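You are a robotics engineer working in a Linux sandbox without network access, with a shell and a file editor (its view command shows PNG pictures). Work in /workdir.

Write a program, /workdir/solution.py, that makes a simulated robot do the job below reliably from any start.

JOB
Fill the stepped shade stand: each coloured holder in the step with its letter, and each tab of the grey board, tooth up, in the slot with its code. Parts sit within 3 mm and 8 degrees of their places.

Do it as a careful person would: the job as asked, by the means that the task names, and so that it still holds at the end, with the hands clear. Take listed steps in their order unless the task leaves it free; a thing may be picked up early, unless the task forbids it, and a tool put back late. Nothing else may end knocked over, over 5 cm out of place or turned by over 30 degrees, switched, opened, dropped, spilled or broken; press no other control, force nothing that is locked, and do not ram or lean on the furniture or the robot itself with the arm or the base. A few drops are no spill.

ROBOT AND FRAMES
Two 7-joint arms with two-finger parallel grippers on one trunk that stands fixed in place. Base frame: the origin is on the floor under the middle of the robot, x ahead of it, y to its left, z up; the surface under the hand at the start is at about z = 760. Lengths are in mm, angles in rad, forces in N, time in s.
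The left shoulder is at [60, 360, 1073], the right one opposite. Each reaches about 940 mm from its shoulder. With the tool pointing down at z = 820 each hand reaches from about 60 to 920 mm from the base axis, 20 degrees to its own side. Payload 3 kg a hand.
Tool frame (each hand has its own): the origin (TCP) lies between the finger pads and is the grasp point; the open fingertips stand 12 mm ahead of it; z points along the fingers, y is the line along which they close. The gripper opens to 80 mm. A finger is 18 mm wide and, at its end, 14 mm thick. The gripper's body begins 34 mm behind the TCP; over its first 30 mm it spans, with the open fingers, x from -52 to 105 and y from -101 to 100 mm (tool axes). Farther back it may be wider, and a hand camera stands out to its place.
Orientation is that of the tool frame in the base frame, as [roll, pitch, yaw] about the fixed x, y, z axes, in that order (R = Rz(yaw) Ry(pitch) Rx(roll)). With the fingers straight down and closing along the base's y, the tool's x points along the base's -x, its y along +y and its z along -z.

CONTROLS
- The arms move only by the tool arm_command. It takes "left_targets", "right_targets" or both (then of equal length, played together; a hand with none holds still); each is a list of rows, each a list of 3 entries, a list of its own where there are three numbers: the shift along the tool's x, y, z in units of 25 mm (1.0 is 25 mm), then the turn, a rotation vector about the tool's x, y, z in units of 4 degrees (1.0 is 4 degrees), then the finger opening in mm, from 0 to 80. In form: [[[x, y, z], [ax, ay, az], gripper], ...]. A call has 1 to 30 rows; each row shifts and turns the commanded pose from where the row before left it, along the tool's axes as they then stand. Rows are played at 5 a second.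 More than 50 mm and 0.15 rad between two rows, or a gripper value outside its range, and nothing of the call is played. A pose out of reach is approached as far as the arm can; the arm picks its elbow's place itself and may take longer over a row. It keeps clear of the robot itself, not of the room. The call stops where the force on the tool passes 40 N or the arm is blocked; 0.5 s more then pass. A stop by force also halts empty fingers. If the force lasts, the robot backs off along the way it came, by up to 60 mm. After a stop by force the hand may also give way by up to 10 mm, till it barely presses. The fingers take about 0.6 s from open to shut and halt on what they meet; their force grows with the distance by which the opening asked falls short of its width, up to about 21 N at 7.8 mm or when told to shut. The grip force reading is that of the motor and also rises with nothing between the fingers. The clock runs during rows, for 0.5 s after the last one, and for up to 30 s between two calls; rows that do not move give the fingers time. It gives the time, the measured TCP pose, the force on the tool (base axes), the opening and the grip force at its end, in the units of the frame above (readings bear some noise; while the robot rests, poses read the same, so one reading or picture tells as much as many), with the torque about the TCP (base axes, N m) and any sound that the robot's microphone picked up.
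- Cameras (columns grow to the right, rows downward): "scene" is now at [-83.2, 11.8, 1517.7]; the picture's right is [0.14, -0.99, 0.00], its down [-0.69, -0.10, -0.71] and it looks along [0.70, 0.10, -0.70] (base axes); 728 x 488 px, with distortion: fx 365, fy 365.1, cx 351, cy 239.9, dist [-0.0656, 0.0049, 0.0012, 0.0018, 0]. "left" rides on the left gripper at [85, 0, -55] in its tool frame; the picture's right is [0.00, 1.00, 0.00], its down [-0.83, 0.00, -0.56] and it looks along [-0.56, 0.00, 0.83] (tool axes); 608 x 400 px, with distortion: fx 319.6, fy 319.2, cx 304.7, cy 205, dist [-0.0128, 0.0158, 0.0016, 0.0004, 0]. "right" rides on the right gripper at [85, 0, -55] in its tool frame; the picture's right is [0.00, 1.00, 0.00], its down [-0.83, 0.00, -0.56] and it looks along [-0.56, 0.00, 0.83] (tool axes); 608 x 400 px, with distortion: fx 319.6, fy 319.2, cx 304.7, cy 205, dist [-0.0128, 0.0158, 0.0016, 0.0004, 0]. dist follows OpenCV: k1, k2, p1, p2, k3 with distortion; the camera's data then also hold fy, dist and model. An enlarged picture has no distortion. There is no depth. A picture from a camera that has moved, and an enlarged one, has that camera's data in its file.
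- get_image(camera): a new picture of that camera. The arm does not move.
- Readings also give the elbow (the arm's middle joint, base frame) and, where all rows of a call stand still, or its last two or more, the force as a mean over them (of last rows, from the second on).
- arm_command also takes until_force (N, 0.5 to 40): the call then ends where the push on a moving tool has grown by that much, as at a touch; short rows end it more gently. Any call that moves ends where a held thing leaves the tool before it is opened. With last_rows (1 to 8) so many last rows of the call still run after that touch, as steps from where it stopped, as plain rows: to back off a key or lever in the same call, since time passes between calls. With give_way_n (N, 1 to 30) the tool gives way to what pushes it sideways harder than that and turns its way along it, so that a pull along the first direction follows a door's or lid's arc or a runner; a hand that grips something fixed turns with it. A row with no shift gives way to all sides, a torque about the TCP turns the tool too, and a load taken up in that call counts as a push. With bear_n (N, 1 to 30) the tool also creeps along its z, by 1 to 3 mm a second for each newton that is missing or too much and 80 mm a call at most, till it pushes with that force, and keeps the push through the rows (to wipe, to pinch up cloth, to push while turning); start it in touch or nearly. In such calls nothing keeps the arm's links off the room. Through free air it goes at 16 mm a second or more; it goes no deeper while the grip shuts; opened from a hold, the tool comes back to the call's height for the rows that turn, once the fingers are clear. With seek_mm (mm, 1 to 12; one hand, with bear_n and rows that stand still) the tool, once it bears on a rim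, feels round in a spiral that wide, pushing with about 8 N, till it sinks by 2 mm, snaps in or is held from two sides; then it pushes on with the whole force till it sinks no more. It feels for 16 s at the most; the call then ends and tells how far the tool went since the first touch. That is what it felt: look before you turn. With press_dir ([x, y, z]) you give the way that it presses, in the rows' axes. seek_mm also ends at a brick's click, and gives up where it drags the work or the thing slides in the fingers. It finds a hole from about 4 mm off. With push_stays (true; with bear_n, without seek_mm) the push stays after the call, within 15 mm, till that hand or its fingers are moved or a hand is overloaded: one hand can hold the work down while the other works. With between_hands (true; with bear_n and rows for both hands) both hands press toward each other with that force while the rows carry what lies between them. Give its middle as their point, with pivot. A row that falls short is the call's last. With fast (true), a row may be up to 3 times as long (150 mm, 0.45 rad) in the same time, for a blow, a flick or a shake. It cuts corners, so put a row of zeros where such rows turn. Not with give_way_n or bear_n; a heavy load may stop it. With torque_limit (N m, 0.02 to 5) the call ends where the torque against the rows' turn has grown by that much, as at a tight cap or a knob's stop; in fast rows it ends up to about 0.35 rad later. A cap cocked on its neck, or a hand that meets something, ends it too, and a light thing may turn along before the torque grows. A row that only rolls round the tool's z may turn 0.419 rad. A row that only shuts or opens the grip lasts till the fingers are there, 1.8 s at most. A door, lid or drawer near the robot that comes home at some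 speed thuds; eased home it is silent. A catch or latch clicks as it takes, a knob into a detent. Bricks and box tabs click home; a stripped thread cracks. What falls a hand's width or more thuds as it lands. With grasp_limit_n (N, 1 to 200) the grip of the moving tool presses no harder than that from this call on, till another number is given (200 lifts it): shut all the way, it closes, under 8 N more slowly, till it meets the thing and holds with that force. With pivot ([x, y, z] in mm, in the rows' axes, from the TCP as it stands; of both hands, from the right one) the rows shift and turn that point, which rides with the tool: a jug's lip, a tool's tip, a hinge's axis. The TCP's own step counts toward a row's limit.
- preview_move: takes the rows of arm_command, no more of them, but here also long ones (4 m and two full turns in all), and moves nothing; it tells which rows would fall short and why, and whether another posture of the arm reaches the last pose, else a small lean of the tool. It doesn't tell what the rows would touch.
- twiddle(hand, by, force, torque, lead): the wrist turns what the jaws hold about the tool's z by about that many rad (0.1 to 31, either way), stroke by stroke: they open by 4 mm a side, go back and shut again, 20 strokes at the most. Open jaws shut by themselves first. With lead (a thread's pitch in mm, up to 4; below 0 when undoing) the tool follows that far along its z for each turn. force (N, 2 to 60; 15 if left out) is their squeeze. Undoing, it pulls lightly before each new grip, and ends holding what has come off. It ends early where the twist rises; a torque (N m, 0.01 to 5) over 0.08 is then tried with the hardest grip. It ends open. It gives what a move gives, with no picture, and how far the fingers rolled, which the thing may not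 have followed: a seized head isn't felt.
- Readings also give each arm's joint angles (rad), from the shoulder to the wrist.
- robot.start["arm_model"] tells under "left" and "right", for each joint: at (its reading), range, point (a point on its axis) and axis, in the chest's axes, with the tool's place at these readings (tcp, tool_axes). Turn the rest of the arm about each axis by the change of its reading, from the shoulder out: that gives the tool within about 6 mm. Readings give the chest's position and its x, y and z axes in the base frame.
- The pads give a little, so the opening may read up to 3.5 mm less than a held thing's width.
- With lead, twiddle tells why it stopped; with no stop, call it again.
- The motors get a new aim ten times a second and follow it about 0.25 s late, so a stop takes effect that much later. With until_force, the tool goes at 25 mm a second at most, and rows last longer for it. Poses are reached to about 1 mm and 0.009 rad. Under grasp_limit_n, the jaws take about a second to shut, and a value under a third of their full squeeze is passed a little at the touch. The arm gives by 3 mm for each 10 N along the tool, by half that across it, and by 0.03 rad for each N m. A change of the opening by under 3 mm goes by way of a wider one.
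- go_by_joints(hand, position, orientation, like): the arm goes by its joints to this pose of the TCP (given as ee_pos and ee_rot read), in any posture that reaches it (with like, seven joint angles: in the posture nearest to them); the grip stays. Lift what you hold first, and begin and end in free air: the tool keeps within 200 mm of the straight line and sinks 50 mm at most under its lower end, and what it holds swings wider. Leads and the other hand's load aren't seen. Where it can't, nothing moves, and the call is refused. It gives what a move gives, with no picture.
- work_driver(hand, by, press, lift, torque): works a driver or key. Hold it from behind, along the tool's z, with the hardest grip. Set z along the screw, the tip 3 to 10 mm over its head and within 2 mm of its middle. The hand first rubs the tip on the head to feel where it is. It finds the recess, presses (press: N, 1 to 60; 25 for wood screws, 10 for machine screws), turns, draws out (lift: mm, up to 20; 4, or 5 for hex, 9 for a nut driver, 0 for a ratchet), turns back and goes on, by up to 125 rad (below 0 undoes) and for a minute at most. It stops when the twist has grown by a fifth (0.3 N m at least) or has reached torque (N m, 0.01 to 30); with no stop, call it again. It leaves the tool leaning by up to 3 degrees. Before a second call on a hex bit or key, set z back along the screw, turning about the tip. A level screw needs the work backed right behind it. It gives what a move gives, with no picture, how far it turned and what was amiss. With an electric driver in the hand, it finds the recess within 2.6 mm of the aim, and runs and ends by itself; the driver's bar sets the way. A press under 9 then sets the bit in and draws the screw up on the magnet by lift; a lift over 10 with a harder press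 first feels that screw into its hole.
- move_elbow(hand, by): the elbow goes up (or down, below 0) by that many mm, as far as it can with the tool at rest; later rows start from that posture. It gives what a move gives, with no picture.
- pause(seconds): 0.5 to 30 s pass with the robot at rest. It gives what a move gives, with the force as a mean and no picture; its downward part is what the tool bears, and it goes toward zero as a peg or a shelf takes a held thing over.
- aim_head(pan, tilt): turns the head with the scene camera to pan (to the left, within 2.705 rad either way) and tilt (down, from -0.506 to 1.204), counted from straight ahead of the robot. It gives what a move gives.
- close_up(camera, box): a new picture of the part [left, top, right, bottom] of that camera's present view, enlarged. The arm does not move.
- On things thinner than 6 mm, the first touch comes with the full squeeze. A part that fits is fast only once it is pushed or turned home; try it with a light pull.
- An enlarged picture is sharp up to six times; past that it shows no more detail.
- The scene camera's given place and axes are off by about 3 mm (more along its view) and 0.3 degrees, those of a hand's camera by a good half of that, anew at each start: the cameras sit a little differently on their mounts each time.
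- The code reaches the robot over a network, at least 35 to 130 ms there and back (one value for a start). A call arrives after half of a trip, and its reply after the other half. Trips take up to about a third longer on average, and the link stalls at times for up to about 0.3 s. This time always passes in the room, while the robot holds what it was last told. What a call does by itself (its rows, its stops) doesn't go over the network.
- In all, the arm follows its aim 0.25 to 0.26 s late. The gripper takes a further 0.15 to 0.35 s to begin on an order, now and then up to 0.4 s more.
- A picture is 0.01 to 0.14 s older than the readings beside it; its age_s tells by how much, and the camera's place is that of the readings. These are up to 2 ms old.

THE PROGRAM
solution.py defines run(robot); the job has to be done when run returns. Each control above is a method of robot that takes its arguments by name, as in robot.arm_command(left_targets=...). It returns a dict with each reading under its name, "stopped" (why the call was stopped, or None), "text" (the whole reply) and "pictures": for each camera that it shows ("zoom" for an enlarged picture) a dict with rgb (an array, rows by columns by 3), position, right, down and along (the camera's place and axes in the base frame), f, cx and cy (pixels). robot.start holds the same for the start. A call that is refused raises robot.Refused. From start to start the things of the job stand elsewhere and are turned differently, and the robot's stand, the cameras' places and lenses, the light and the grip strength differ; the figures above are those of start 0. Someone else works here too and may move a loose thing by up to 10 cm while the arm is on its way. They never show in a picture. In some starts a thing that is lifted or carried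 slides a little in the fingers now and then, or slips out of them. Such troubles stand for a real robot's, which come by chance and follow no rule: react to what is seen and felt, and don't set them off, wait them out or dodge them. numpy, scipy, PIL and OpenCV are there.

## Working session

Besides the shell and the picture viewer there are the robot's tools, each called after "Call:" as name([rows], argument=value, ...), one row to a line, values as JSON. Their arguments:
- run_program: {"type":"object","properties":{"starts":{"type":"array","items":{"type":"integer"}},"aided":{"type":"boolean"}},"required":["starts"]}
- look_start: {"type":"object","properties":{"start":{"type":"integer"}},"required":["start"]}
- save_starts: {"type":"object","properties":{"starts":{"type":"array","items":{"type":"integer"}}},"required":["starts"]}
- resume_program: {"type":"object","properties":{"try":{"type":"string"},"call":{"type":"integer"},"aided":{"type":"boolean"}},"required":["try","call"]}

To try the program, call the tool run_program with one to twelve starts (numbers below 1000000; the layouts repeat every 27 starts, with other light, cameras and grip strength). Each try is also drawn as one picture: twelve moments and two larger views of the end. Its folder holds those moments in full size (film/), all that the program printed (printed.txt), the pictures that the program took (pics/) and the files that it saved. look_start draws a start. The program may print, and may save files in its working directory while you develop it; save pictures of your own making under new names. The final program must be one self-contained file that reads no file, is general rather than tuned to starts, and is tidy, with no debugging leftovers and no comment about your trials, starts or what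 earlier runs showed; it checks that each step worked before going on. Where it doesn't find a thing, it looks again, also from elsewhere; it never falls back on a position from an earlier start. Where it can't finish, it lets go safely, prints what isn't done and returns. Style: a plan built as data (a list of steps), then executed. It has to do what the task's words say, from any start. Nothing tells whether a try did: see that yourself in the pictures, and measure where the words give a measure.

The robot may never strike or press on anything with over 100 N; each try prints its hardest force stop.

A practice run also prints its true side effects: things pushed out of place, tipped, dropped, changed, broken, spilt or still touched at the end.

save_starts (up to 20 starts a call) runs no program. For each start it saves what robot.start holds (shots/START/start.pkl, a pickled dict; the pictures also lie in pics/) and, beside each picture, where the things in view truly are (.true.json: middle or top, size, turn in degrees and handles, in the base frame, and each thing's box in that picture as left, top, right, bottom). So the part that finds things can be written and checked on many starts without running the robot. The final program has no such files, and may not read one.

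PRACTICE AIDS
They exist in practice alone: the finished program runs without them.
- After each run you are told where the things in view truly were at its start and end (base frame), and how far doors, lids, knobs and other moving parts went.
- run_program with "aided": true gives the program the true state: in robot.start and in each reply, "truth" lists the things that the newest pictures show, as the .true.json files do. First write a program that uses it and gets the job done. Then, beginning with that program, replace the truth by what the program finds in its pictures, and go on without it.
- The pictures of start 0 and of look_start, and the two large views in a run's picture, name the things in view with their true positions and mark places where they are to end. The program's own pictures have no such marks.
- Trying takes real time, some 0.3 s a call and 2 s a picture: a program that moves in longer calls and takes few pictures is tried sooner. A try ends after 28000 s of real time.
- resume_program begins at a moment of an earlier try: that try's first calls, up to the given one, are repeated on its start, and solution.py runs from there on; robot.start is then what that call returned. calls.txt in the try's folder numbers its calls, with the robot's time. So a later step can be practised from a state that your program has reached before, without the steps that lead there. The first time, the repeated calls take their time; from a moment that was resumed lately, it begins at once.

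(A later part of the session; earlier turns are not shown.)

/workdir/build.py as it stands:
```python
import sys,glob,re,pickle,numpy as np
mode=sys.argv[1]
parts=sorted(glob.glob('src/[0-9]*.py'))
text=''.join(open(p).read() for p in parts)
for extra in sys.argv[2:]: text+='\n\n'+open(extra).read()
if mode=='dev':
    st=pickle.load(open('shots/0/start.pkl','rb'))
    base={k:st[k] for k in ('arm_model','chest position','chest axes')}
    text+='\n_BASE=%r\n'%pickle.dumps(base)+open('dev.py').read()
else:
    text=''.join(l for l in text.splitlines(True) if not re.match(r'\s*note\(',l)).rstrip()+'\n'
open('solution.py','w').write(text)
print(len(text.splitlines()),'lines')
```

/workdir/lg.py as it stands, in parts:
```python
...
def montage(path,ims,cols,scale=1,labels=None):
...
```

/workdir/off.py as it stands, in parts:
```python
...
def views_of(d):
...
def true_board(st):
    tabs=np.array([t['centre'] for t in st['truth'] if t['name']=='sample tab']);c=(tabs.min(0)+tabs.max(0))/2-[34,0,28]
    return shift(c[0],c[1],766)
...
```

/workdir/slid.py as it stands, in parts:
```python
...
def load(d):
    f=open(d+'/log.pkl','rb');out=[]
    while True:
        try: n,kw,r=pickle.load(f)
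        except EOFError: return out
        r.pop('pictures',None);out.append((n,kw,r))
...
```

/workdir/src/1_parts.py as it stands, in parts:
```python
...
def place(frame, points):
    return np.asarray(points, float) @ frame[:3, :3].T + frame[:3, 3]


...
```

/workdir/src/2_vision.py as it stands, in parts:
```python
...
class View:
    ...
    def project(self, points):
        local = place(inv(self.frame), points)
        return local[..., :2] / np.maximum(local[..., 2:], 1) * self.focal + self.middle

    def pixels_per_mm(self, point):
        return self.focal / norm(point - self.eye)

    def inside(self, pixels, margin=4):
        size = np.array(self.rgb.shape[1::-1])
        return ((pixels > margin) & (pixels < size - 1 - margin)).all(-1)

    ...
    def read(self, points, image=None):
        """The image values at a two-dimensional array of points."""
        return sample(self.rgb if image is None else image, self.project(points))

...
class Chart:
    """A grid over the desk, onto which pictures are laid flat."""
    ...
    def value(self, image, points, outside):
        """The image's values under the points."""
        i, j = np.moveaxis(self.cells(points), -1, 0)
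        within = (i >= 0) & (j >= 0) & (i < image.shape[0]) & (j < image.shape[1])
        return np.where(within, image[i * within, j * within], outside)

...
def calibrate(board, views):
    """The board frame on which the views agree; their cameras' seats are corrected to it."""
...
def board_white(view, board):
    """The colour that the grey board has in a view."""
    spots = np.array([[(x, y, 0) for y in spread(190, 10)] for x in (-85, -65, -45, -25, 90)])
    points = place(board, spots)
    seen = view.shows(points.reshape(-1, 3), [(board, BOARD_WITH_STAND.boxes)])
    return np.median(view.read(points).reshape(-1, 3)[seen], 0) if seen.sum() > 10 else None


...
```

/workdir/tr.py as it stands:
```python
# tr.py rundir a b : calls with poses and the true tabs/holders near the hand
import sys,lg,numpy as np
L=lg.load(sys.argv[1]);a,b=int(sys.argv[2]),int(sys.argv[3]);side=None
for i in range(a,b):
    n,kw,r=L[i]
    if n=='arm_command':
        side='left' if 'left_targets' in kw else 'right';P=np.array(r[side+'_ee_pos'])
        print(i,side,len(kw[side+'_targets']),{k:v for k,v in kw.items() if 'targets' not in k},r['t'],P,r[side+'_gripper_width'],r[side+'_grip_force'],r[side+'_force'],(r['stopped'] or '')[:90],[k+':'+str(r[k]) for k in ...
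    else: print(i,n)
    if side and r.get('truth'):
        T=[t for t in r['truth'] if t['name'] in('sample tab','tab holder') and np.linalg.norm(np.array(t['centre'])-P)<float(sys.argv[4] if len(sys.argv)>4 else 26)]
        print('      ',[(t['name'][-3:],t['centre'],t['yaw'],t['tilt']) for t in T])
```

```bash
cd /workdir && export OMP_NUM_THREADS=1 && cat > t44.py <<'E'
exec(open('off.py').read())
import re
cases=[]
for d in sorted(glob.glob('runs/018_*')):
    st,lens,V=views_of(d);N=open(d+'/notes.txt').read();B=true_board(st)
    for k in ('left','right'):
        W=[w for w in (board_white(v,B) for v in V[k][15:19]) if w is not None];lens[k].white=np.median(W,0)
    cal=[v for k in ('right','left') for v in V[k][15:19]]
    try: B2=calibrate(B,cal)
    except Trouble as e: print(d,e);B2=B
    for m in re.finditer(r'DROP tab (\w\d) (\[.*\])\n((?:.*(?:watch|DROPVIEW|detour).*\n)*)',N):
        vs=[V['all'][int(c)] for c in re.findall(r'\[(\d+) t\S+\] DROPVIEW',m[3])];spot=np.array(eval(m[2]))
        T=[t for t in vs[0].truth if t['name']=='sample tab' and t['tilt']>3 and t['tilt']<177]
        T=sorted(T,key=lambda t:norm((t['centre']-spot)[:2]))
        cases.append(dict(run=d,code=m[1],spot=spot,board=B2,truth=vs[0].truth,views=[dict(rgb=v.rgb.astype(np.uint8),f=v.focal,c=v.middle,given=v.given,seat=v.lens.seat,white=v.lens.white,solids=v.solids) for v in vs]))
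        print(len(cases)-1,d[-2:],m[1],place(inv(B),spot),len(vs),[(place(inv(B),t['centre']).tolist(),t['yaw'],t['tilt']) for t in T[:2]])
pickle.dump(cases,open('exp/drops.pkl','wb'))
print(cases[0]['truth'][0])
lg.montage('v/a.png',[c['views'][0]['rgb'] for c in cases],4,.5,[f"{i} {c['code']}" for i,c in enumerate(cases)])
E
python3 t44.py; python3 slid.py runs/018*
```

```text
0 36 A1 [  8.84 142.74  69.09] 5 [([-16.0, 148.0, 3.0], -66.0, 87)]
1 36 A3 [ -2.94 -11.86  87.96] 5 [([37.0, -11.0, 46.0], 133.0, 90), ([-16.0, 148.0, 3.0], -66.0, 87)]
2 36 B4 [  5.56 176.45  68.81] 5 [([40.0, 173.0, 5.0], -4.0, 90), ([-16.0, 148.0, 3.0], -66.0, 87)]
3 36 B2 [ 37.24  14.87 104.53] 5 [([35.0, -11.0, 46.0], 134.0, 90), ([-16.0, 148.0, 3.0], -66.0, 87)]
4 36 B3 [ 54.01  59.88 100.15] 5 [([86.0, 58.0, 33.0], -90.0, 90), ([33.0, -16.0, 46.0], 134.0, 90)]
5 44 A4 [  45.77 -114.96   67.67] 5 [([18.0, -122.0, 4.0], 83.0, 90), ([6.0, -108.0, 28.0], -90.0, 6)]
6 44 A2 [ 39.13 107.68  80.  ] 5 [([50.0, 107.0, 27.0], -91.0, 19), ([62.0, 108.0, 28.0], -90.0, 5)]
7 44 B3 [  59.76 -110.27   60.06] 5 [([58.0, -89.0, 25.0], -121.0, 62), ([18.0, -122.0, 4.0], 84.0, 90)]
8 44 B1 [38.28 38.9  58.81] 5 [([51.0, 107.0, 27.0], -92.0, 20), ([62.0, 108.0, 28.0], -90.0, 6)]
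9 44 C1 [77.66 39.42 73.03] 5 [([82.0, 4.0, 61.0], -170.0, 90), ([60.0, 89.0, 19.0], -122.0, 55)]
10 44 C2 [  24.24 -113.35   61.57] 5 [([19.0, -122.0, 3.0], 87.0, 87), ([26.0, -88.0, 16.0], -88.0, 65)]
11 44 C3 [34.16 80.75 63.96] 5 [([60.0, 91.0, 3.0], -102.0, 87), ([64.0, 89.0, 6.0], -55.0, 88)]
12 48 A4 [  50.83 -112.43   68.53] 5 [([54.0, -113.0, 28.0], -90.0, 9)]
13 48 A1 [  8.69 106.6   69.28] 5 [([6.0, 108.0, 28.0], -90.0, 5), ([47.0, 89.0, 3.0], -130.0, 87)]
14 48 A3 [  8.42 -75.63  45.79] 5 [([-22.0, -76.0, 3.0], -90.0, 87), ([54.0, -113.0, 28.0], -90.0, 10)]
15 48 B1 [   8.24 -176.63   67.56] 5 [([57.0, -114.0, 28.0], -90.0, 15), ([62.0, -108.0, 28.0], -90.0, 6)]
16 48 B2 [38.78 13.62 54.74] 5 [([47.0, 89.0, 3.0], -130.0, 87), ([6.0, 108.0, 28.0], -90.0, 5)]
17 48 C2 [ 66.34 -19.21  78.6 ] 5 [([49.0, -25.0, 55.0], 99.0, 107), ([62.0, -108.0, 28.0], -90.0, 6)]
18 48 C4 [76.74 69.9  86.13] 5 [([70.0, 97.0, 4.0], -175.0, 90), ([47.0, 89.0, 3.0], -130.0, 87)]
19 50 A3 [  1.03 -11.71  42.26] 5 []
20 50 C1 [   7.95 -109.13   25.19] 5 []
21 50 B1 [ 37.86  39.75 102.46] 5 [([-16.0, 63.0, 15.0], 0.0, 90)]
22 50 C2 [  23.89 -112.85   62.04] 5 [([-16.0, 63.0, 15.0], 24.0, 90)]
23 50 C3 [ 76.11 -13.23  66.42] 5 [([57.0, -15.0, 74.0], -77.0, 50), ([-16.0, 63.0, 15.0], 24.0, 90)]
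{'name': 'sample tab', 'centre': [624.0, 108.0, 769.0], 'size': [10.0, 7.0, 57.0], 'yaw': -66.0, 'tilt': 87, 'foot_top_z': [764.0, 774.0]}
018_start36 14 carries 377:w2[0.1, -0.6, -0.5]t15 379:w2[0.2, -0.2, -0.4]t1
018_start44 18 carries
018_start48 14 carries 127:w23[-1.0, 0.3, 3.0]t0 305:w3[-1.2, -0.5, 1.8]t0
018_start50 16 carries
```

View /workdir/v/a.png

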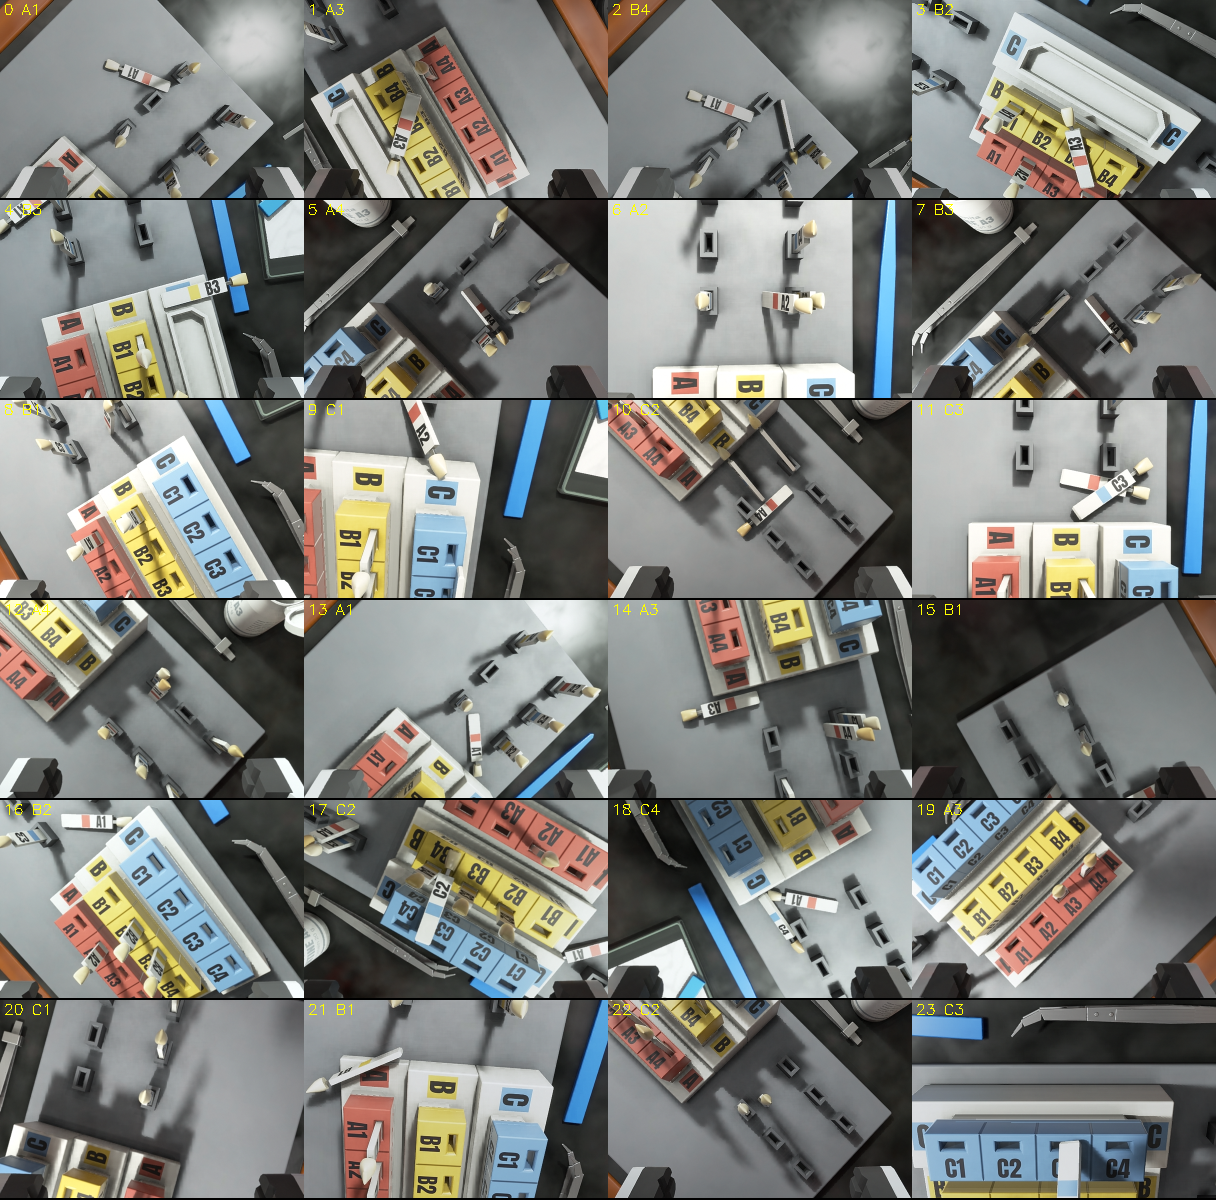

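```bash
cd /workdir && export OMP_NUM_THREADS=1 && python3 tr.py runs/017_start53 193 200 | cut -c1-200; grep -E "^\[(19[3-9]|200) " runs/017_start53/notes.txt | cut -c1-150; python3 tr.py runs/018_start48 123 130 60| cut -c1-200;  grep -E "^\[(12[3-9]|130) " runs/018_start48/notes.txt | cut -c1-150; grep -E "makeshift|leg " runs/018_start36/notes.txt | cut -c1-150 | head -44
```

```text
193 close_up
194 left 10 {'until_force': 5} 475.1 [698.8 151.4 803.6] 25.7 0.0 [-0.1, -0.7, 0.0]  []
       [('tab', [698.0, 152.0, 794.0], -90.0, 0)]
195 left 1 {} 476.3 [698.7 151.5 803.6] 2.2 21.5 [-0.1, -0.8, -0.2]  []
       [('tab', [699.0, 152.0, 795.0], -90.0, 0)]
196 left 5 {} 478.0 [698.  151.3 848.5] 2.6 22.2 [0.2, -0.5, 0.0]  []
       [('tab', [698.0, 152.0, 837.0], -90.0, 0)]
197 left 7 {} 480.2 [689.6  48.2 847.1] 2.8 22.3 [0.2, 0.2, -0.5]  []
       [('tab', [690.0, 49.0, 835.0], -90.0, 0)]
198 close_up
       [('tab', [690.0, 49.0, 835.0], -90.0, 0)]
199 left 2 {} 481.8 [690.   48.4 840.1] 2.8 21.6 [0.2, 1.1, 0.0]  []
       [('tab', [690.0, 49.0, 828.0], -90.0, 0)]
[193 t472.0] carrier the board 0.87 [-0.06, -0.68, 0.04] 0.05
[195 t476.3] gripped tab A1 2.2 0.38 -0.18 [-0.1, -0.8, -0.2]
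[198 t480.2] held tab A1 2.8 0.93 [0.01, -0.1, 0.05] [0.26, -0.06, -0.08]
[198 t480.2] carrier holder A 0.86 [0.11, -0.18, -0.01] -0.0
[199 t481.8] settled 2.5 [0.0, 0.66, 0.01]
[200 t483.6] entered False [0.3, -0.44, 2.91] [0.0, -0.3, 0.0] 2.8
123 left 10 {'until_force': 5} 326.4 [739.2 355.9 790.4] 37.8 0.1 [0.2, 0.2, 1.4]  []
       [('der', [740.0, 357.0, 772.0], 147.0, 0)]
124 left 2 {} 327.4 [739.2 357.  791.2] 37.8 0.1 [-0.7, -0.4, -0.4]  []
       [('der', [740.0, 357.0, 772.0], 147.0, 0)]
125 left 1 {} 328.6 [739.3 356.9 791.4] 23.8 20.0 [-0.3, -0.5, 0.3]  []
       [('der', [739.0, 357.0, 772.0], 147.0, 0)]
126 left 5 {} 330.3 [738.5 357.3 835.8] 23.8 20.1 [-0.7, 0.1, -0.5]  []
       [('der', [739.0, 357.0, 816.0], 147.0, 0)]
127 left 20 {} 335.0 [723.2  60.1 833.6] 23.3 19.5 [-0.1, -0.7, 0.1]  []
       [('der', [723.0, 60.0, 811.0], -90.0, 0)]
128 close_up
       [('der', [723.0, 60.0, 811.0], -90.0, 0)]
129 left 2 {} 337.2 [722.   58.9 829.1] 23.3 19.6 [-0.5, 0.0, -0.2]  []
       [('der', [684.0, 60.0, 788.0], -90.0, 0), ('der', [722.0, 59.0, 807.0], -90.0, 0)]
[125 t328.6] gripped holder B 23.8 0.1 -0.96 [-0.3, -0.5, 0.3]
[128 t335.0] held holder B 23.3 0.9 [0.24, 0.03, -2.74] [-0.34, 0.3, -0.16]
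[128 t335.0] carrier the stand 0.86 [-0.33, -0.32, -0.02] -0.0
[103 t243.6] makeshift holder A left -90 6.25 [0.02, 10.99, 0.13, 26.54, 33.17, 6.48]
[103 t243.6] makeshift holder A left 90 7.21 [0.03, -1.21, 0.17, -42.56, -41.36, 3.97]
[103 t243.6] makeshift holder A right -90 3.35 [-0.29, 0.01, 0.13, 27.49, 7.97, -0.09]
[103 t243.6] makeshift holder A right 90 3.28 [0.91, 0.24, 0.36, -3.01, -48.5, 2.06]
[103 t243.6] leg holder A right [0.0, 40.94, 24.05] [-0.0, -0.75, -0.66] 24.0 [-52.0, -135.0, 0.0]
[122 t321.5] leg holder A left [0.0, 20.0, 28.0] [0.0, -0.0, -1.0] 24.0 [-6.0, 0.0, 10.0]
[140 t354.7] leg holder B left [0.0, 0.0, 28.0] [0.0, -0.0, -1.0] 24.0 [32.0, 0.0, 21.0]
[163 t390.4] makeshift holder C left -90 144.28 [1.0, -19.85, 7.25, -0.16, -16.91, -7.67]
[163 t390.4] makeshift holder C left 90 141.64 [1.0, 19.1, 6.14, 0.8, -35.34, -0.41]
[163 t390.4] makeshift holder C right -90 78.68 [-0.97, -14.04, 3.78, -1.77, 0.58, -2.85]
[163 t390.4] makeshift holder C right 90 79.79 [-1.0, 19.88, 1.38, -2.13, 3.77, -1.43]
[163 t390.4] makeshift holder C left -90 144.59 [1.0, -17.28, 7.4, 2.26, -21.42, -4.97]
[163 t390.4] makeshift holder C left 90 142.08 [1.0, 15.95, 4.67, 0.04, -32.76, -4.41]
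[163 t390.4] makeshift holder C right -90 78.2 [-0.98, -18.33, 2.8, -1.81, -0.02, -3.95]
[163 t390.4] makeshift holder C right 90 80.58 [-0.99, 19.15, 4.63, -2.72, -0.97, -3.3]
[163 t390.4] makeshift holder C left -90 143.26 [0.99, 3.13, 5.93, 44.14, -30.63, -13.89]
[163 t390.4] makeshift holder C left 90 140.32 [0.95, -6.68, 6.33, 44.63, -35.19, -10.39]
[163 t390.4] makeshift holder C right -90 78.25 [-1.0, -12.9, 1.0, -0.95, -0.42, -3.73]
[163 t390.4] makeshift holder C right 90 80.48 [-0.97, 14.48, 0.3, -0.29, 4.38, -0.82]
[163 t390.4] leg tab A4 right [0.0, 0.0, 46.0] [0.13, 0.0, -0.99] 9.6 [6.1, -37.5, 10.0]
[182 t452.9] leg tab A1 right [0.0, 0.0, 37.5] [0.0, 0.0, -1.0] 3.0 [6.1, 37.5, 10.0]
[204 t501.1] leg tab A3 right [0.0, 0.0, 37.5] [0.0, 0.0, -1.0] 3.0 [6.1, -12.5, 10.0]
[223 t539.7] leg tab A2 left [0.0, 0.0, 37.5] [0.0, -0.0, -1.0] 3.0 [6.1, 12.5, 10.0]
[241 t573.5] makeshift holder C left -90 143.98 [1.0, -18.81, 7.92, 0.0, -20.26, -5.51]
[241 t573.5] makeshift holder C left 90 141.15 [0.98, 15.53, 7.99, 3.22, -35.85, -1.44]
[241 t573.5] makeshift holder C right -90 77.8 [-0.99, -19.79, 1.21, -1.56, -0.01, -2.6]
[241 t573.5] makeshift holder C right 90 79.87 [-0.99, 20.63, 1.46, -0.29, 2.58, -2.76]
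[241 t573.5] leg tab B3 right [0.0, 0.0, 46.0] [0.13, 0.0, -0.99] 9.6 [60.0, 176.0, 0.0]
[260 t632.5] makeshift holder C left -90 144.2 [1.0, -19.4, 6.97, 3.81, -16.24, -6.65]
[260 t632.5] makeshift holder C left 90 141.38 [1.0, 15.83, 5.76, 4.79, -34.22, -2.46]
[260 t632.5] makeshift holder C right -90 78.27 [-0.97, -12.77, 1.3, -1.11, -0.23, -1.52]
[260 t632.5] makeshift holder C right 90 80.98 [-0.99, 13.02, 3.3, -0.63, -1.22, -5.61]
[260 t632.5] leg tab C1 right [0.0, 0.0, 46.0] [0.0, 0.0, -1.0] 9.6 [8.0, 142.0, 0.0]
[276 t681.0] makeshift holder C left -90 143.96 [0.99, -17.11, 7.65, 1.05, -19.88, -6.83]
[276 t681.0] makeshift holder C left 90 134.0 [0.91, -4.64, 7.77, 44.86, -41.84, -13.64]
[276 t681.0] makeshift holder C right -90 77.85 [-0.98, -17.69, 1.07, -0.9, 0.95, -3.28]
[276 t681.0] makeshift holder C right 90 80.61 [-1.0, 17.98, 5.87, -2.03, 2.9, -4.56]
[276 t681.0] makeshift holder C left -90 144.62 [0.98, -16.98, 6.33, 1.89, -20.7, -3.65]
[276 t681.0] makeshift holder C left 90 133.81 [0.86, -2.77, 7.45, 44.94, -49.71, -16.54]
[276 t681.0] makeshift holder C right -90 78.56 [-0.96, -13.47, 1.61, -1.9, 1.76, 0.08]
[276 t681.0] makeshift holder C right 90 79.54 [-0.99, 21.65, 0.02, -0.37, 2.95, -1.43]
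[276 t681.0] makeshift holder C left -90 144.14 [1.0, -17.03, 6.34, 2.18, -17.56, -5.67]
[276 t681.0] makeshift holder C left 90 132.77 [0.97, -0.16, 7.62, 43.07, -46.59, -18.41]
[276 t681.0] makeshift holder C right -90 78.18 [-0.99, -19.07, 3.49, -1.39, 0.8, -4.13]
```

```bash
cd /workdir && export OMP_NUM_THREADS=1 && cat > t45.py <<'E'
exec(open('off.py').read())
d='runs/018_start36';st,lens,V=views_of(d);B=true_board(st);c=np.array([756,-192,790.])
vs=[v for v in V['left']+V['right'] if v.inside(v.project(c),40)]
vs.sort(key=lambda v:-v.pixels_per_mm(c));ims=[];lab=[];dirs=[]
for v in vs:
    u=(v.eye-c)/norm(v.eye-c)
    if all(u@w<0.93 for w in dirs) and len(ims)<5:
        dirs.append(u);p=v.project(c);k=v.pixels_per_mm(c)
        ims.append(cv2.getRectSubPix(v.rgb*1.3,(int(243*k),int(160*k)),tuple(map(float,p))));lab.append(f'{v.call} {(v.eye-c).round()}')
H=np.load(d+'/heights.npy');ch=Chart(place(B,(60,0,0)),399,621,3.0)
xs=np.arange(190,95,-6);ys=np.arange(-80,-240,-6);print('    ',*[f'{-y:3d}' for y in ys])
for x in xs: print(f'{x:4d}',*[f'{int(ch.value(H,place(B,(x,y,0)),0)):3d}' for y in ys])
lg.montage('v/a.png',ims,2,1,lab)
E
python3 t45.py; grep -E "holder C" runs/018_start36/notes.txt | head -3
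```

```text
      80  86  92  98 104 110 116 122 128 134 140 146 152 158 164 170 176 182 188 194 200 206 212 218 224 230 236
 190   0   0   0   0  67  79  79  79  67   0   0   0   0   0   0   0   0   0   0   0   0   0   0   0   0 144 144
 184   0   0   0  79  79  79  79  79  79  79  79  79   0   0   0   0   0   0   0   0   0   0   0   0 144 144 144
 178   0   0  79  79  79  79  79  79  79  79  91 120 120 120   0   0   0   0   0   0   0   0   0   0 144 144 144
 172   0  79  79  79  79  79  79  79  91 103 120 120 120 120   0   0   0   0   0   0   0   0   0 144 144 144 144
 166  79  79  79  79  79  79  79  91 103 120 120 120 120 120   0   0   0   0   0   0   0   0   0 144 144 144 144
 160  67  79  79  79  79  79 103 103 120 120 120 120 120 120 120   0   0   0   0   0   0   0   0 144 144 144 144
 154   0  67  79  79  79  79 103 103 120 120 120 120 120 120 120   0   0   0   0   0   0   0   0 144 144 144 144
 148   0  67  67  79  79  79 103 103 116 120 120 120 120 120 120   0   0   0   0   0   0   0   0 144 144 144 144
 142   0   0  67  67  79  79  79 103 116 116 120 120 120 120 120   0   0   0   0   0   0   0   0 144 144 144 144
 136   0   0   0  67  67  79  79 103 116 116 120 120 120 120 120   0   0   0   0   0   0   0   0 144 144 144 144
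 130   0   0   0   0  67  67  79  79 116 116 116 120 120 120   0   0   0   0   0   0   0   0   0   0 144 144 144
 124   0   0   0   0   0   0   0  67 103 116 116 116   0   0   0   0   0   0   0   0   0   0   0   0   0 144 144
 118   0   0   0   0   0   0   0   0   0   0   0   0   0   0   0   0   0   0   0   0   0   0   0   0   0   0 144
 112   0   0   0   0   0   0   0   0   0   0   0   0   0   0   0   0   0   0   0   0   0   0   0   0   0   0   0
 106   0   0   0   0   0   0   0   0   0   0   0   0   0   0   0   0   0   0   0   0   0   0   0   0   0   0   0
 100   0   0   0   0   0   0   0   0   0   0   0   0   0   0   0   0   0   0   0   0   0   0   0   0   0   0   0
[101 t229.9] STEP find holder C
[101 t229.9] guess holder C 0.9 [753.06, -190.04, 778.0]
[103 t243.6] search holder C 0.94 [755.36, -192.27, 773.51] [-3.85, 59.72, 7.01]
```

View /workdir/v/a.png

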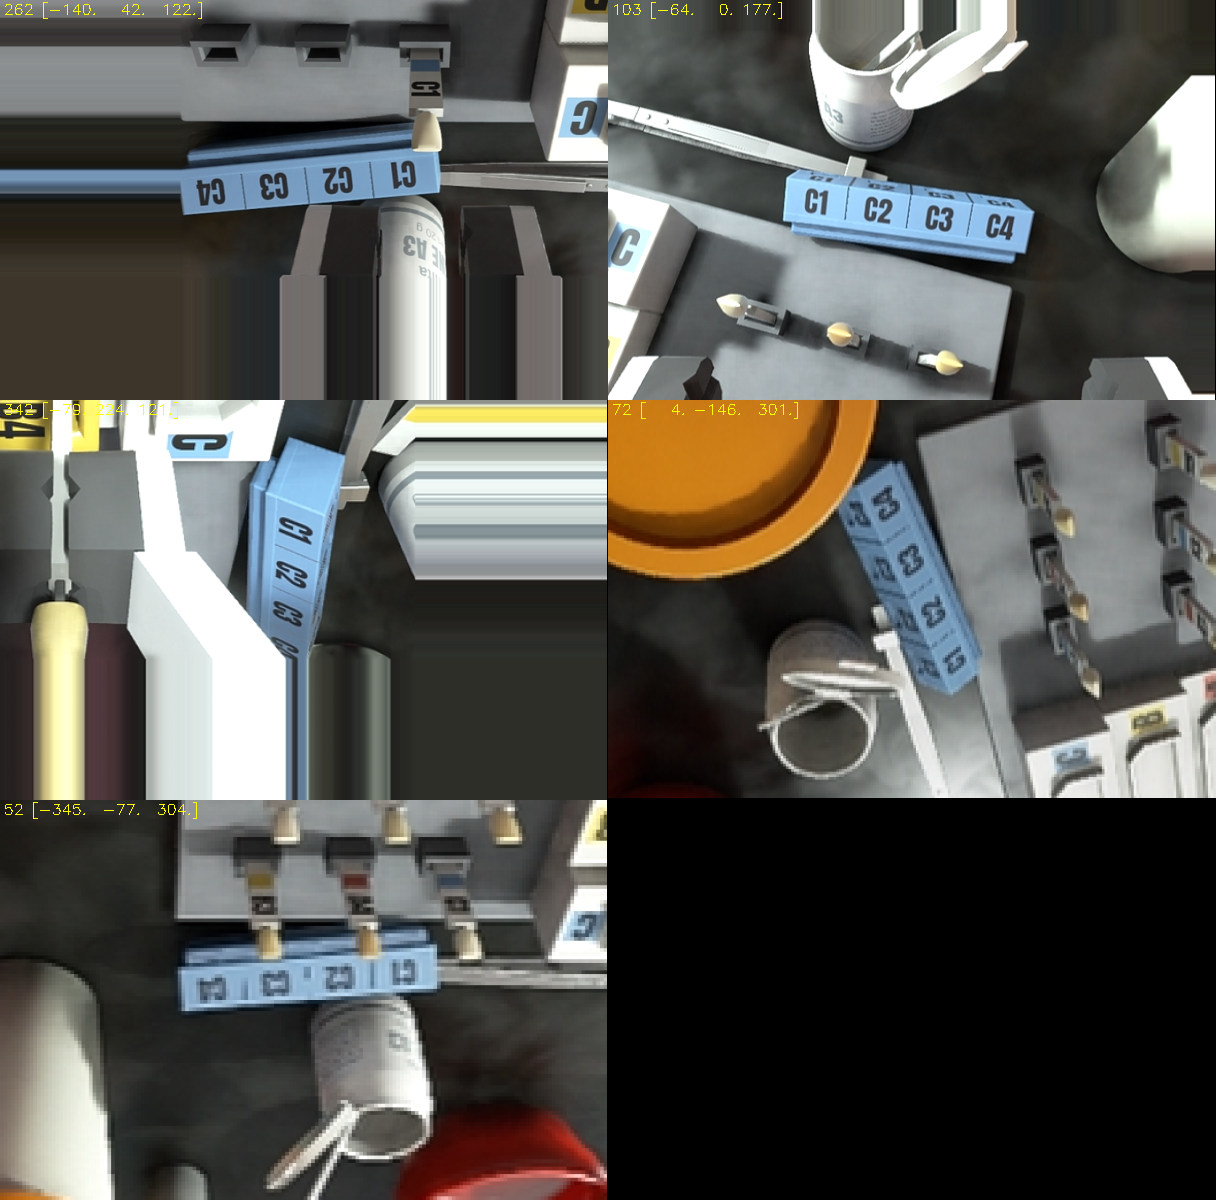

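```bash
cd /workdir && export OMP_NUM_THREADS=1 && python3 build.py dev && wc -l src/* && cat src/1_parts.py
```

```text
1994 lines
  301 src/1_parts.py
  512 src/2_vision.py
  173 src/3_arms.py
  146 src/4_planning.py
  146 src/5_parts_handling.py
  674 src/6_job.py
 1952 total
"""Fill the stepped shade stand: three holders into their steps, twelve tabs into their slots.

Parts are found by fitting their known shapes to camera pictures. Every grasp is chosen
against a model of the arms and a map of what stands on the desk. Lengths are in mm; a
"frame" is a 4x4 pose, in the base frame unless its name says otherwise.
"""
import contextlib
import copy
import functools
import itertools
from collections import namedtuple

import cv2
import numpy as np
from numpy.linalg import inv, norm
from scipy import ndimage
from scipy.optimize import differential_evolution, least_squares, linear_sum_assignment
from scipy.sparse.csgraph import dijkstra
from scipy.spatial.transform import Rotation


class Trouble(Exception):
    """A step did not work out; looking again and retrying may help."""


# ---------------------------------------------------------------------------- frames

def shift(x=0.0, y=0.0, z=0.0):
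    frame = np.eye(4)
    frame[:3, 3] = x, y, z
    return frame


def spin(vector):
    """The frame turned by a rotation vector in radians."""
    frame = np.eye(4)
    frame[:3, :3] = cv2.Rodrigues(np.asarray(vector, float))[0]
    return frame


def turn(axis, degrees):
    return spin(np.eye(3)["xyz".index(axis)] * np.radians(degrees))


def motion_of(six):
    """The frame of a shift and a rotation vector, given as six numbers."""
    return shift(*six[:3]) @ spin(six[3:])


def frame_of(position, axes):
    frame = shift(*position)
    frame[:3, :3] = Rotation.from_matrix(np.transpose(axes)).as_matrix()
    return frame


def rotation_of(frame):
    return Rotation.from_matrix(frame[:3, :3]).as_rotvec()


def place(frame, points):
    return np.asarray(points, float) @ frame[:3, :3].T + frame[:3, 3]


def place_all(frames, points):
    """The points placed by each of the frames."""
    return points @ frames[:, :3, :3].transpose(0, 2, 1) + frames[:, None, :3, 3]


def about(point, motion):
    """The motion carried out about a point instead of the origin."""
    return shift(*point) @ motion @ shift(*-np.asarray(point, float))


def raised(frame, height):
    return shift(z=height) @ frame


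def gap(a, b):
    """Distance and angle in degrees between two frames."""
    return norm(a[:3, 3] - b[:3, 3]), np.degrees(norm(rotation_of(inv(a) @ b)))


def blend(a, b, share):
    return shift(*share * (b - a)[:3, 3]) @ a @ spin(share * rotation_of(inv(a) @ b))


def heading(vector):
    return np.degrees(np.arctan2(vector[1], vector[0]))


def spread(limit, step):
    count = int(round(limit / step))
    return np.arange(-count, count + 1) * step


DOWN = turn("y", 180)


# ---------------------------------------------------------------------------- the parts

def loop(corners):
    return list(zip(corners, corners[1:] + corners[:1]))


def outline(x0, x1, y0, y1, z):
    return loop([(x0, y0, z), (x1, y0, z), (x1, y1, z), (x0, y1, z)])


def keyed_outline(x, half_x, half_y, cut, z):
    """A rectangle with its two rear corners cut off."""
    side = [(x - half_x, half_y), (x + half_x - cut, half_y), (x + half_x, half_y - cut)]
    return loop([(a, b, z) for a, b in side] + [(a, -b, z) for a, b in side[::-1]])


def uprights(half_x, half_y, z0, z1, x=0.0, y=0.0):
    return [((x + a, y + b, z0), (x + a, y + b, z1))
            for a in (-half_x, half_x) for b in (-half_y, half_y)]


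def block(half_x, half_y, z0, z1, x=0.0, y=0.0):
    return (x - half_x, y - half_y, z0), (x + half_x, y + half_y, z1)


def corners_of(box):
    return np.array(list(itertools.product(*np.transpose(box))))


def skin(box, spacing):
    """Points all over the surface of a box."""
    ticks = [np.linspace(a, b, int(np.ceil((b - a) / spacing)) + 1) for a, b in zip(*box)]
    points = np.stack(np.meshgrid(*ticks), -1).reshape(-1, 3)
    return points[((points == box[0]) | (points == box[1])).any(1)]


class Shape:
    """A rigid part: solid boxes, and points along the edges that show in a picture."""

    def __init__(self, builds, spacing):
        boxes, edges = (sum(lists, []) for lists in zip(*builds))
        self.boxes = np.array(boxes, float)
        self.centre = (self.boxes[:, 0].min(0) + self.boxes[:, 1].max(0)) / 2
        self.corners = np.vstack([corners_of(box) for box in self.boxes])
        self.skin = np.vstack([skin(box, 2 * spacing) for box in self.boxes])
        points, tangents = [], []
        for start, end in np.array(edges, float):
            length = norm(end - start)
            count = max(2, int(length / spacing))
            margin = min(0.2, 1.0 / length)
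            share = margin + (1 - 2 * margin) * (np.arange(count) + 0.5) / count
            points.append(start + share[:, None] * (end - start))
            tangents.append(np.tile((end - start) / length, (count, 1)))
        self.points, self.tangents = np.vstack(points), np.vstack(tangents)

    def joined(self, other, offset):
        """This shape with the boxes and edges of another one, set at an offset."""
        both = copy.copy(self)
        both.boxes = np.vstack([self.boxes, other.boxes + offset])
        both.points = np.vstack([self.points, other.points[::2] + offset])
        both.tangents = np.vstack([self.tangents, other.tangents[::2]])
        return both


DESK_Z = 760.0
LETTERS = "ABC"
CODES = [letter + digit for letter in LETTERS for digit in "1234"]

# Board frame: the middle of its top; x runs up the steps, y along them to the left.
# The stand's frame is the same as long as nobody has shifted it on the board.
BOARD_HALF = (100.0, 205.0)
BOARD_THICKNESS = 6.0
STEPS = [(-6.0, 10.0), (32.0, 21.0), (70.0, 32.0)]
LETTER_PATCH_Y = 59.5
SOCKETS = [(x, side * y) for side in (1, -1) for x in (8.0, 60.0) for y in (108.0, 142.0, 176.0)]
SOCKET_DEPTH = 12.0
POCKET_DEPTH = 6.0

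# Holder frame: the middle of its sole; x runs from the codes to the slots, slot 1 lies at +y.
HOLDER_HEIGHT = 24.0
SLOT_X = 6.1
SLOT_Y = {"1": 37.5, "2": 12.5, "3": -12.5, "4": -37.5}
SLOT_DEPTH = 14.0

# Tab frame: the middle of its lower end; x runs through the flat handle, z up to the tooth.
TAB_HALF = (1.5, 4.8)
TAB_SHOULDER = 42.0
TAB_LENGTH = 57.0
TAB_BAND = (17.5, 24.0)


def board_build():
    boxes, edges = [block(*BOARD_HALF, -BOARD_THICKNESS, 0)], []
    for x, y in SOCKETS:
        boxes.append(block(5, 8.1, 0, SOCKET_DEPTH, x, y))
        edges += outline(x - 5, x + 5, y - 8.1, y + 8.1, SOCKET_DEPTH)
        edges += uprights(5, 8.1, 0, SOCKET_DEPTH, x, y)
    return boxes, edges


def stand_build():
    boxes, edges = [], []
    for x, z in STEPS:
        boxes += [block(19, 68, 0, z, x), block(8.3, 50.3, z, z + 6, x - 4),
                  block(12.3, 42.3, z, z + 6, x)]
        edges += outline(x - 19, x + 19, -68, 68, z) + keyed_outline(x, 12.3, 50.3, 8, z + 6.2)
        for y in (-LETTER_PATCH_Y, LETTER_PATCH_Y):
            edges += outline(x - 8, x + 8, y - 6.5, y + 6.5, z)
    return boxes, edges


def holder_build():
    boxes = [block(12, 50, 6, 24), block(5.4, 46.4, 0, 6, -3), block(8.4, 40.4, 0, 6)]
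    edges = outline(-12, 12, -50, 50, 24) + outline(-12, 12, -50, 50, 6) + uprights(12, 50, 6, 24)
    edges += keyed_outline(0, 8.4, 46.4, 6, 0)
    edges += [((-12, y, 24), (12, y, 24)) for y in (-25, 0, 25)]
    for y in SLOT_Y.values():
        edges += outline(SLOT_X - 2.1, SLOT_X + 2.1, y - 5.4, y + 5.4, 23.8)
    return boxes, edges


def tab_build():
    x, y = TAB_HALF
    boxes = [block(x, y, 0, TAB_SHOULDER), block(3.3, 3.6, 46, 52), block(1.5, 4.3, 52, TAB_LENGTH)]
    edges = uprights(x, y, 0, TAB_SHOULDER) + outline(-x, x, -y, y, 0)
    edges += outline(-x, x, -y, y, TAB_SHOULDER)
    edges += [((side, -y, z), (side, y, z)) for side in (-x, x) for z in TAB_BAND]
    return boxes, edges


BOARD, STAND = Shape([board_build()], 1.5), Shape([stand_build()], 3.0)
BOARD_WITH_STAND = Shape([board_build(), stand_build()], 3.0)
HOLDER, TAB = Shape([holder_build()], 2.0), Shape([tab_build()], 1.0)

# The printed characters as pen strokes, 10 units high: (width, strokes).
GLYPHS = {
    "A": (5.2, [[(1, .9), (2.2, 9.1), (3, 9.1), (4.2, .9)], [(1.3, 2.7), (3.9, 2.7)]]),
    "B": (5.0, [[(1, 5.4), (2.5, 5.4), (4, 4.4), (4, 1.8), (3.2, .9), (1, .9), (1, 9.1), (3, 9.1),
                 (3.8, 8.2), (3.8, 6.4), (2.5, 5.4)]]),
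    "C": (4.9, [[(3.9, 7.2), (3.9, 8.3), (3.3, 9.1), (1.7, 9.1), (1, 8.3), (1, 1.7), (1.7, .9),
                 (3.3, .9), (3.9, 1.7), (3.9, 3.2)]]),
    "1": (3.4, [[(2.4, .9), (2.4, 9.1), (.8, 8)]]),
    "2": (5.0, [[(1, 7.2), (1, 8.2), (1.7, 9.1), (3.3, 9.1), (4, 8.2), (4, 6.8), (1.1, 2.5),
                 (1.1, .9), (4.1, .9)]]),
    "3": (5.0, [[(1, 7.4), (1, 8.3), (1.7, 9.1), (3.2, 9.1), (3.9, 8.2), (3.9, 6.4), (2.6, 5.4),
                 (4, 4.4), (4, 1.8), (3.3, .9), (1.7, .9), (1, 1.8), (1, 3.2)]]),
    "4": (5.4, [[(3.7, .9), (3.7, 9.1), (2.8, 9.1), (.9, 2.6), (4.6, 2.6)]]),
}
PRINT_SCALE = 4

# A flat patch on a part: its middle, its reading directions and its size.
Face = namedtuple("Face", "middle right up width height")


def face_points(face):
    across = (np.arange(int(face.width * PRINT_SCALE)) + 0.5) / PRINT_SCALE - face.width / 2
    down = (np.arange(int(face.height * PRINT_SCALE)) + 0.5) / PRINT_SCALE - face.height / 2
    return (np.array(face.middle) + across[None, :, None] * np.array(face.right)
            - down[:, None, None] * np.array(face.up))


def printed(face, words, size):
    """The ink on a face (1 where dark); words are (text, right of middle, above middle)."""
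    fine = 4 * PRINT_SCALE
    ink = np.zeros((int(face.height * fine), int(face.width * fine)), np.uint8)
    unit = size / 10
    for text, right, up in words:
        left = right - unit * (sum(GLYPHS[c][0] + 0.7 for c in text) - 0.7) / 2
        for width, strokes in (GLYPHS[c] for c in text):
            for stroke in strokes:
                xy = np.array(stroke) * unit + (left, up - size / 2)
                pixels = (xy * (1, -1) + (face.width / 2, face.height / 2)) * fine
                cv2.polylines(ink, [pixels.astype(np.int32)], False, 255, int(1.9 * unit * fine))
            left += unit * (width + 0.7)
    shape = (int(face.width * PRINT_SCALE), int(face.height * PRINT_SCALE))
    return cv2.resize(ink, shape, interpolation=cv2.INTER_AREA).astype(np.float32) / 255


def holder_faces(letter):
    """The four long faces of a holder, each with its ink."""
    top = Face((0, 0, 24), (0, -1, 0), (1, 0, 0), 96, 22)
    front = Face((-12, 0, 15), (0, -1, 0), (0, 0, 1), 96, 15)
    back = Face((12, 0, 15), (0, 1, 0), (0, 0, 1), 96, 15)
    sole = Face((0, 0, 0), (0, 1, 0), (1, 0, 0), 78, 14)
    top_ink = printed(top, [(letter + d, -y, -5.0) for d, y in SLOT_Y.items()], 10)
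    spots = face_points(top)
    for y in SLOT_Y.values():
        top_ink[(abs(spots[..., 0] - SLOT_X) < 2.1) & (abs(spots[..., 1] - y) < 5.4)] = 1
    front_ink = printed(front, [(letter + d, -y, 0.8) for d, y in SLOT_Y.items()], 10)
    return [(top, top_ink), (front, front_ink), (back, printed(back, [], 10)),
            (sole, printed(sole, [], 10))]


def tab_face(side, z, length):
    """A patch on the front (side -1) or back (side 1) of a tab; its code reads upward."""
    return Face((side * TAB_HALF[0], 0, z), (0, 0, 1), (0, -side, 0), length, 8.5)


HOLDER_FACES = {letter: holder_faces(letter) for letter in LETTERS}
TAB_INK = {code: printed(tab_face(-1, 0, 12), [(code, 0, 0)], 8.6) for code in CODES}
TAB_CODE_Z = 33.2
```

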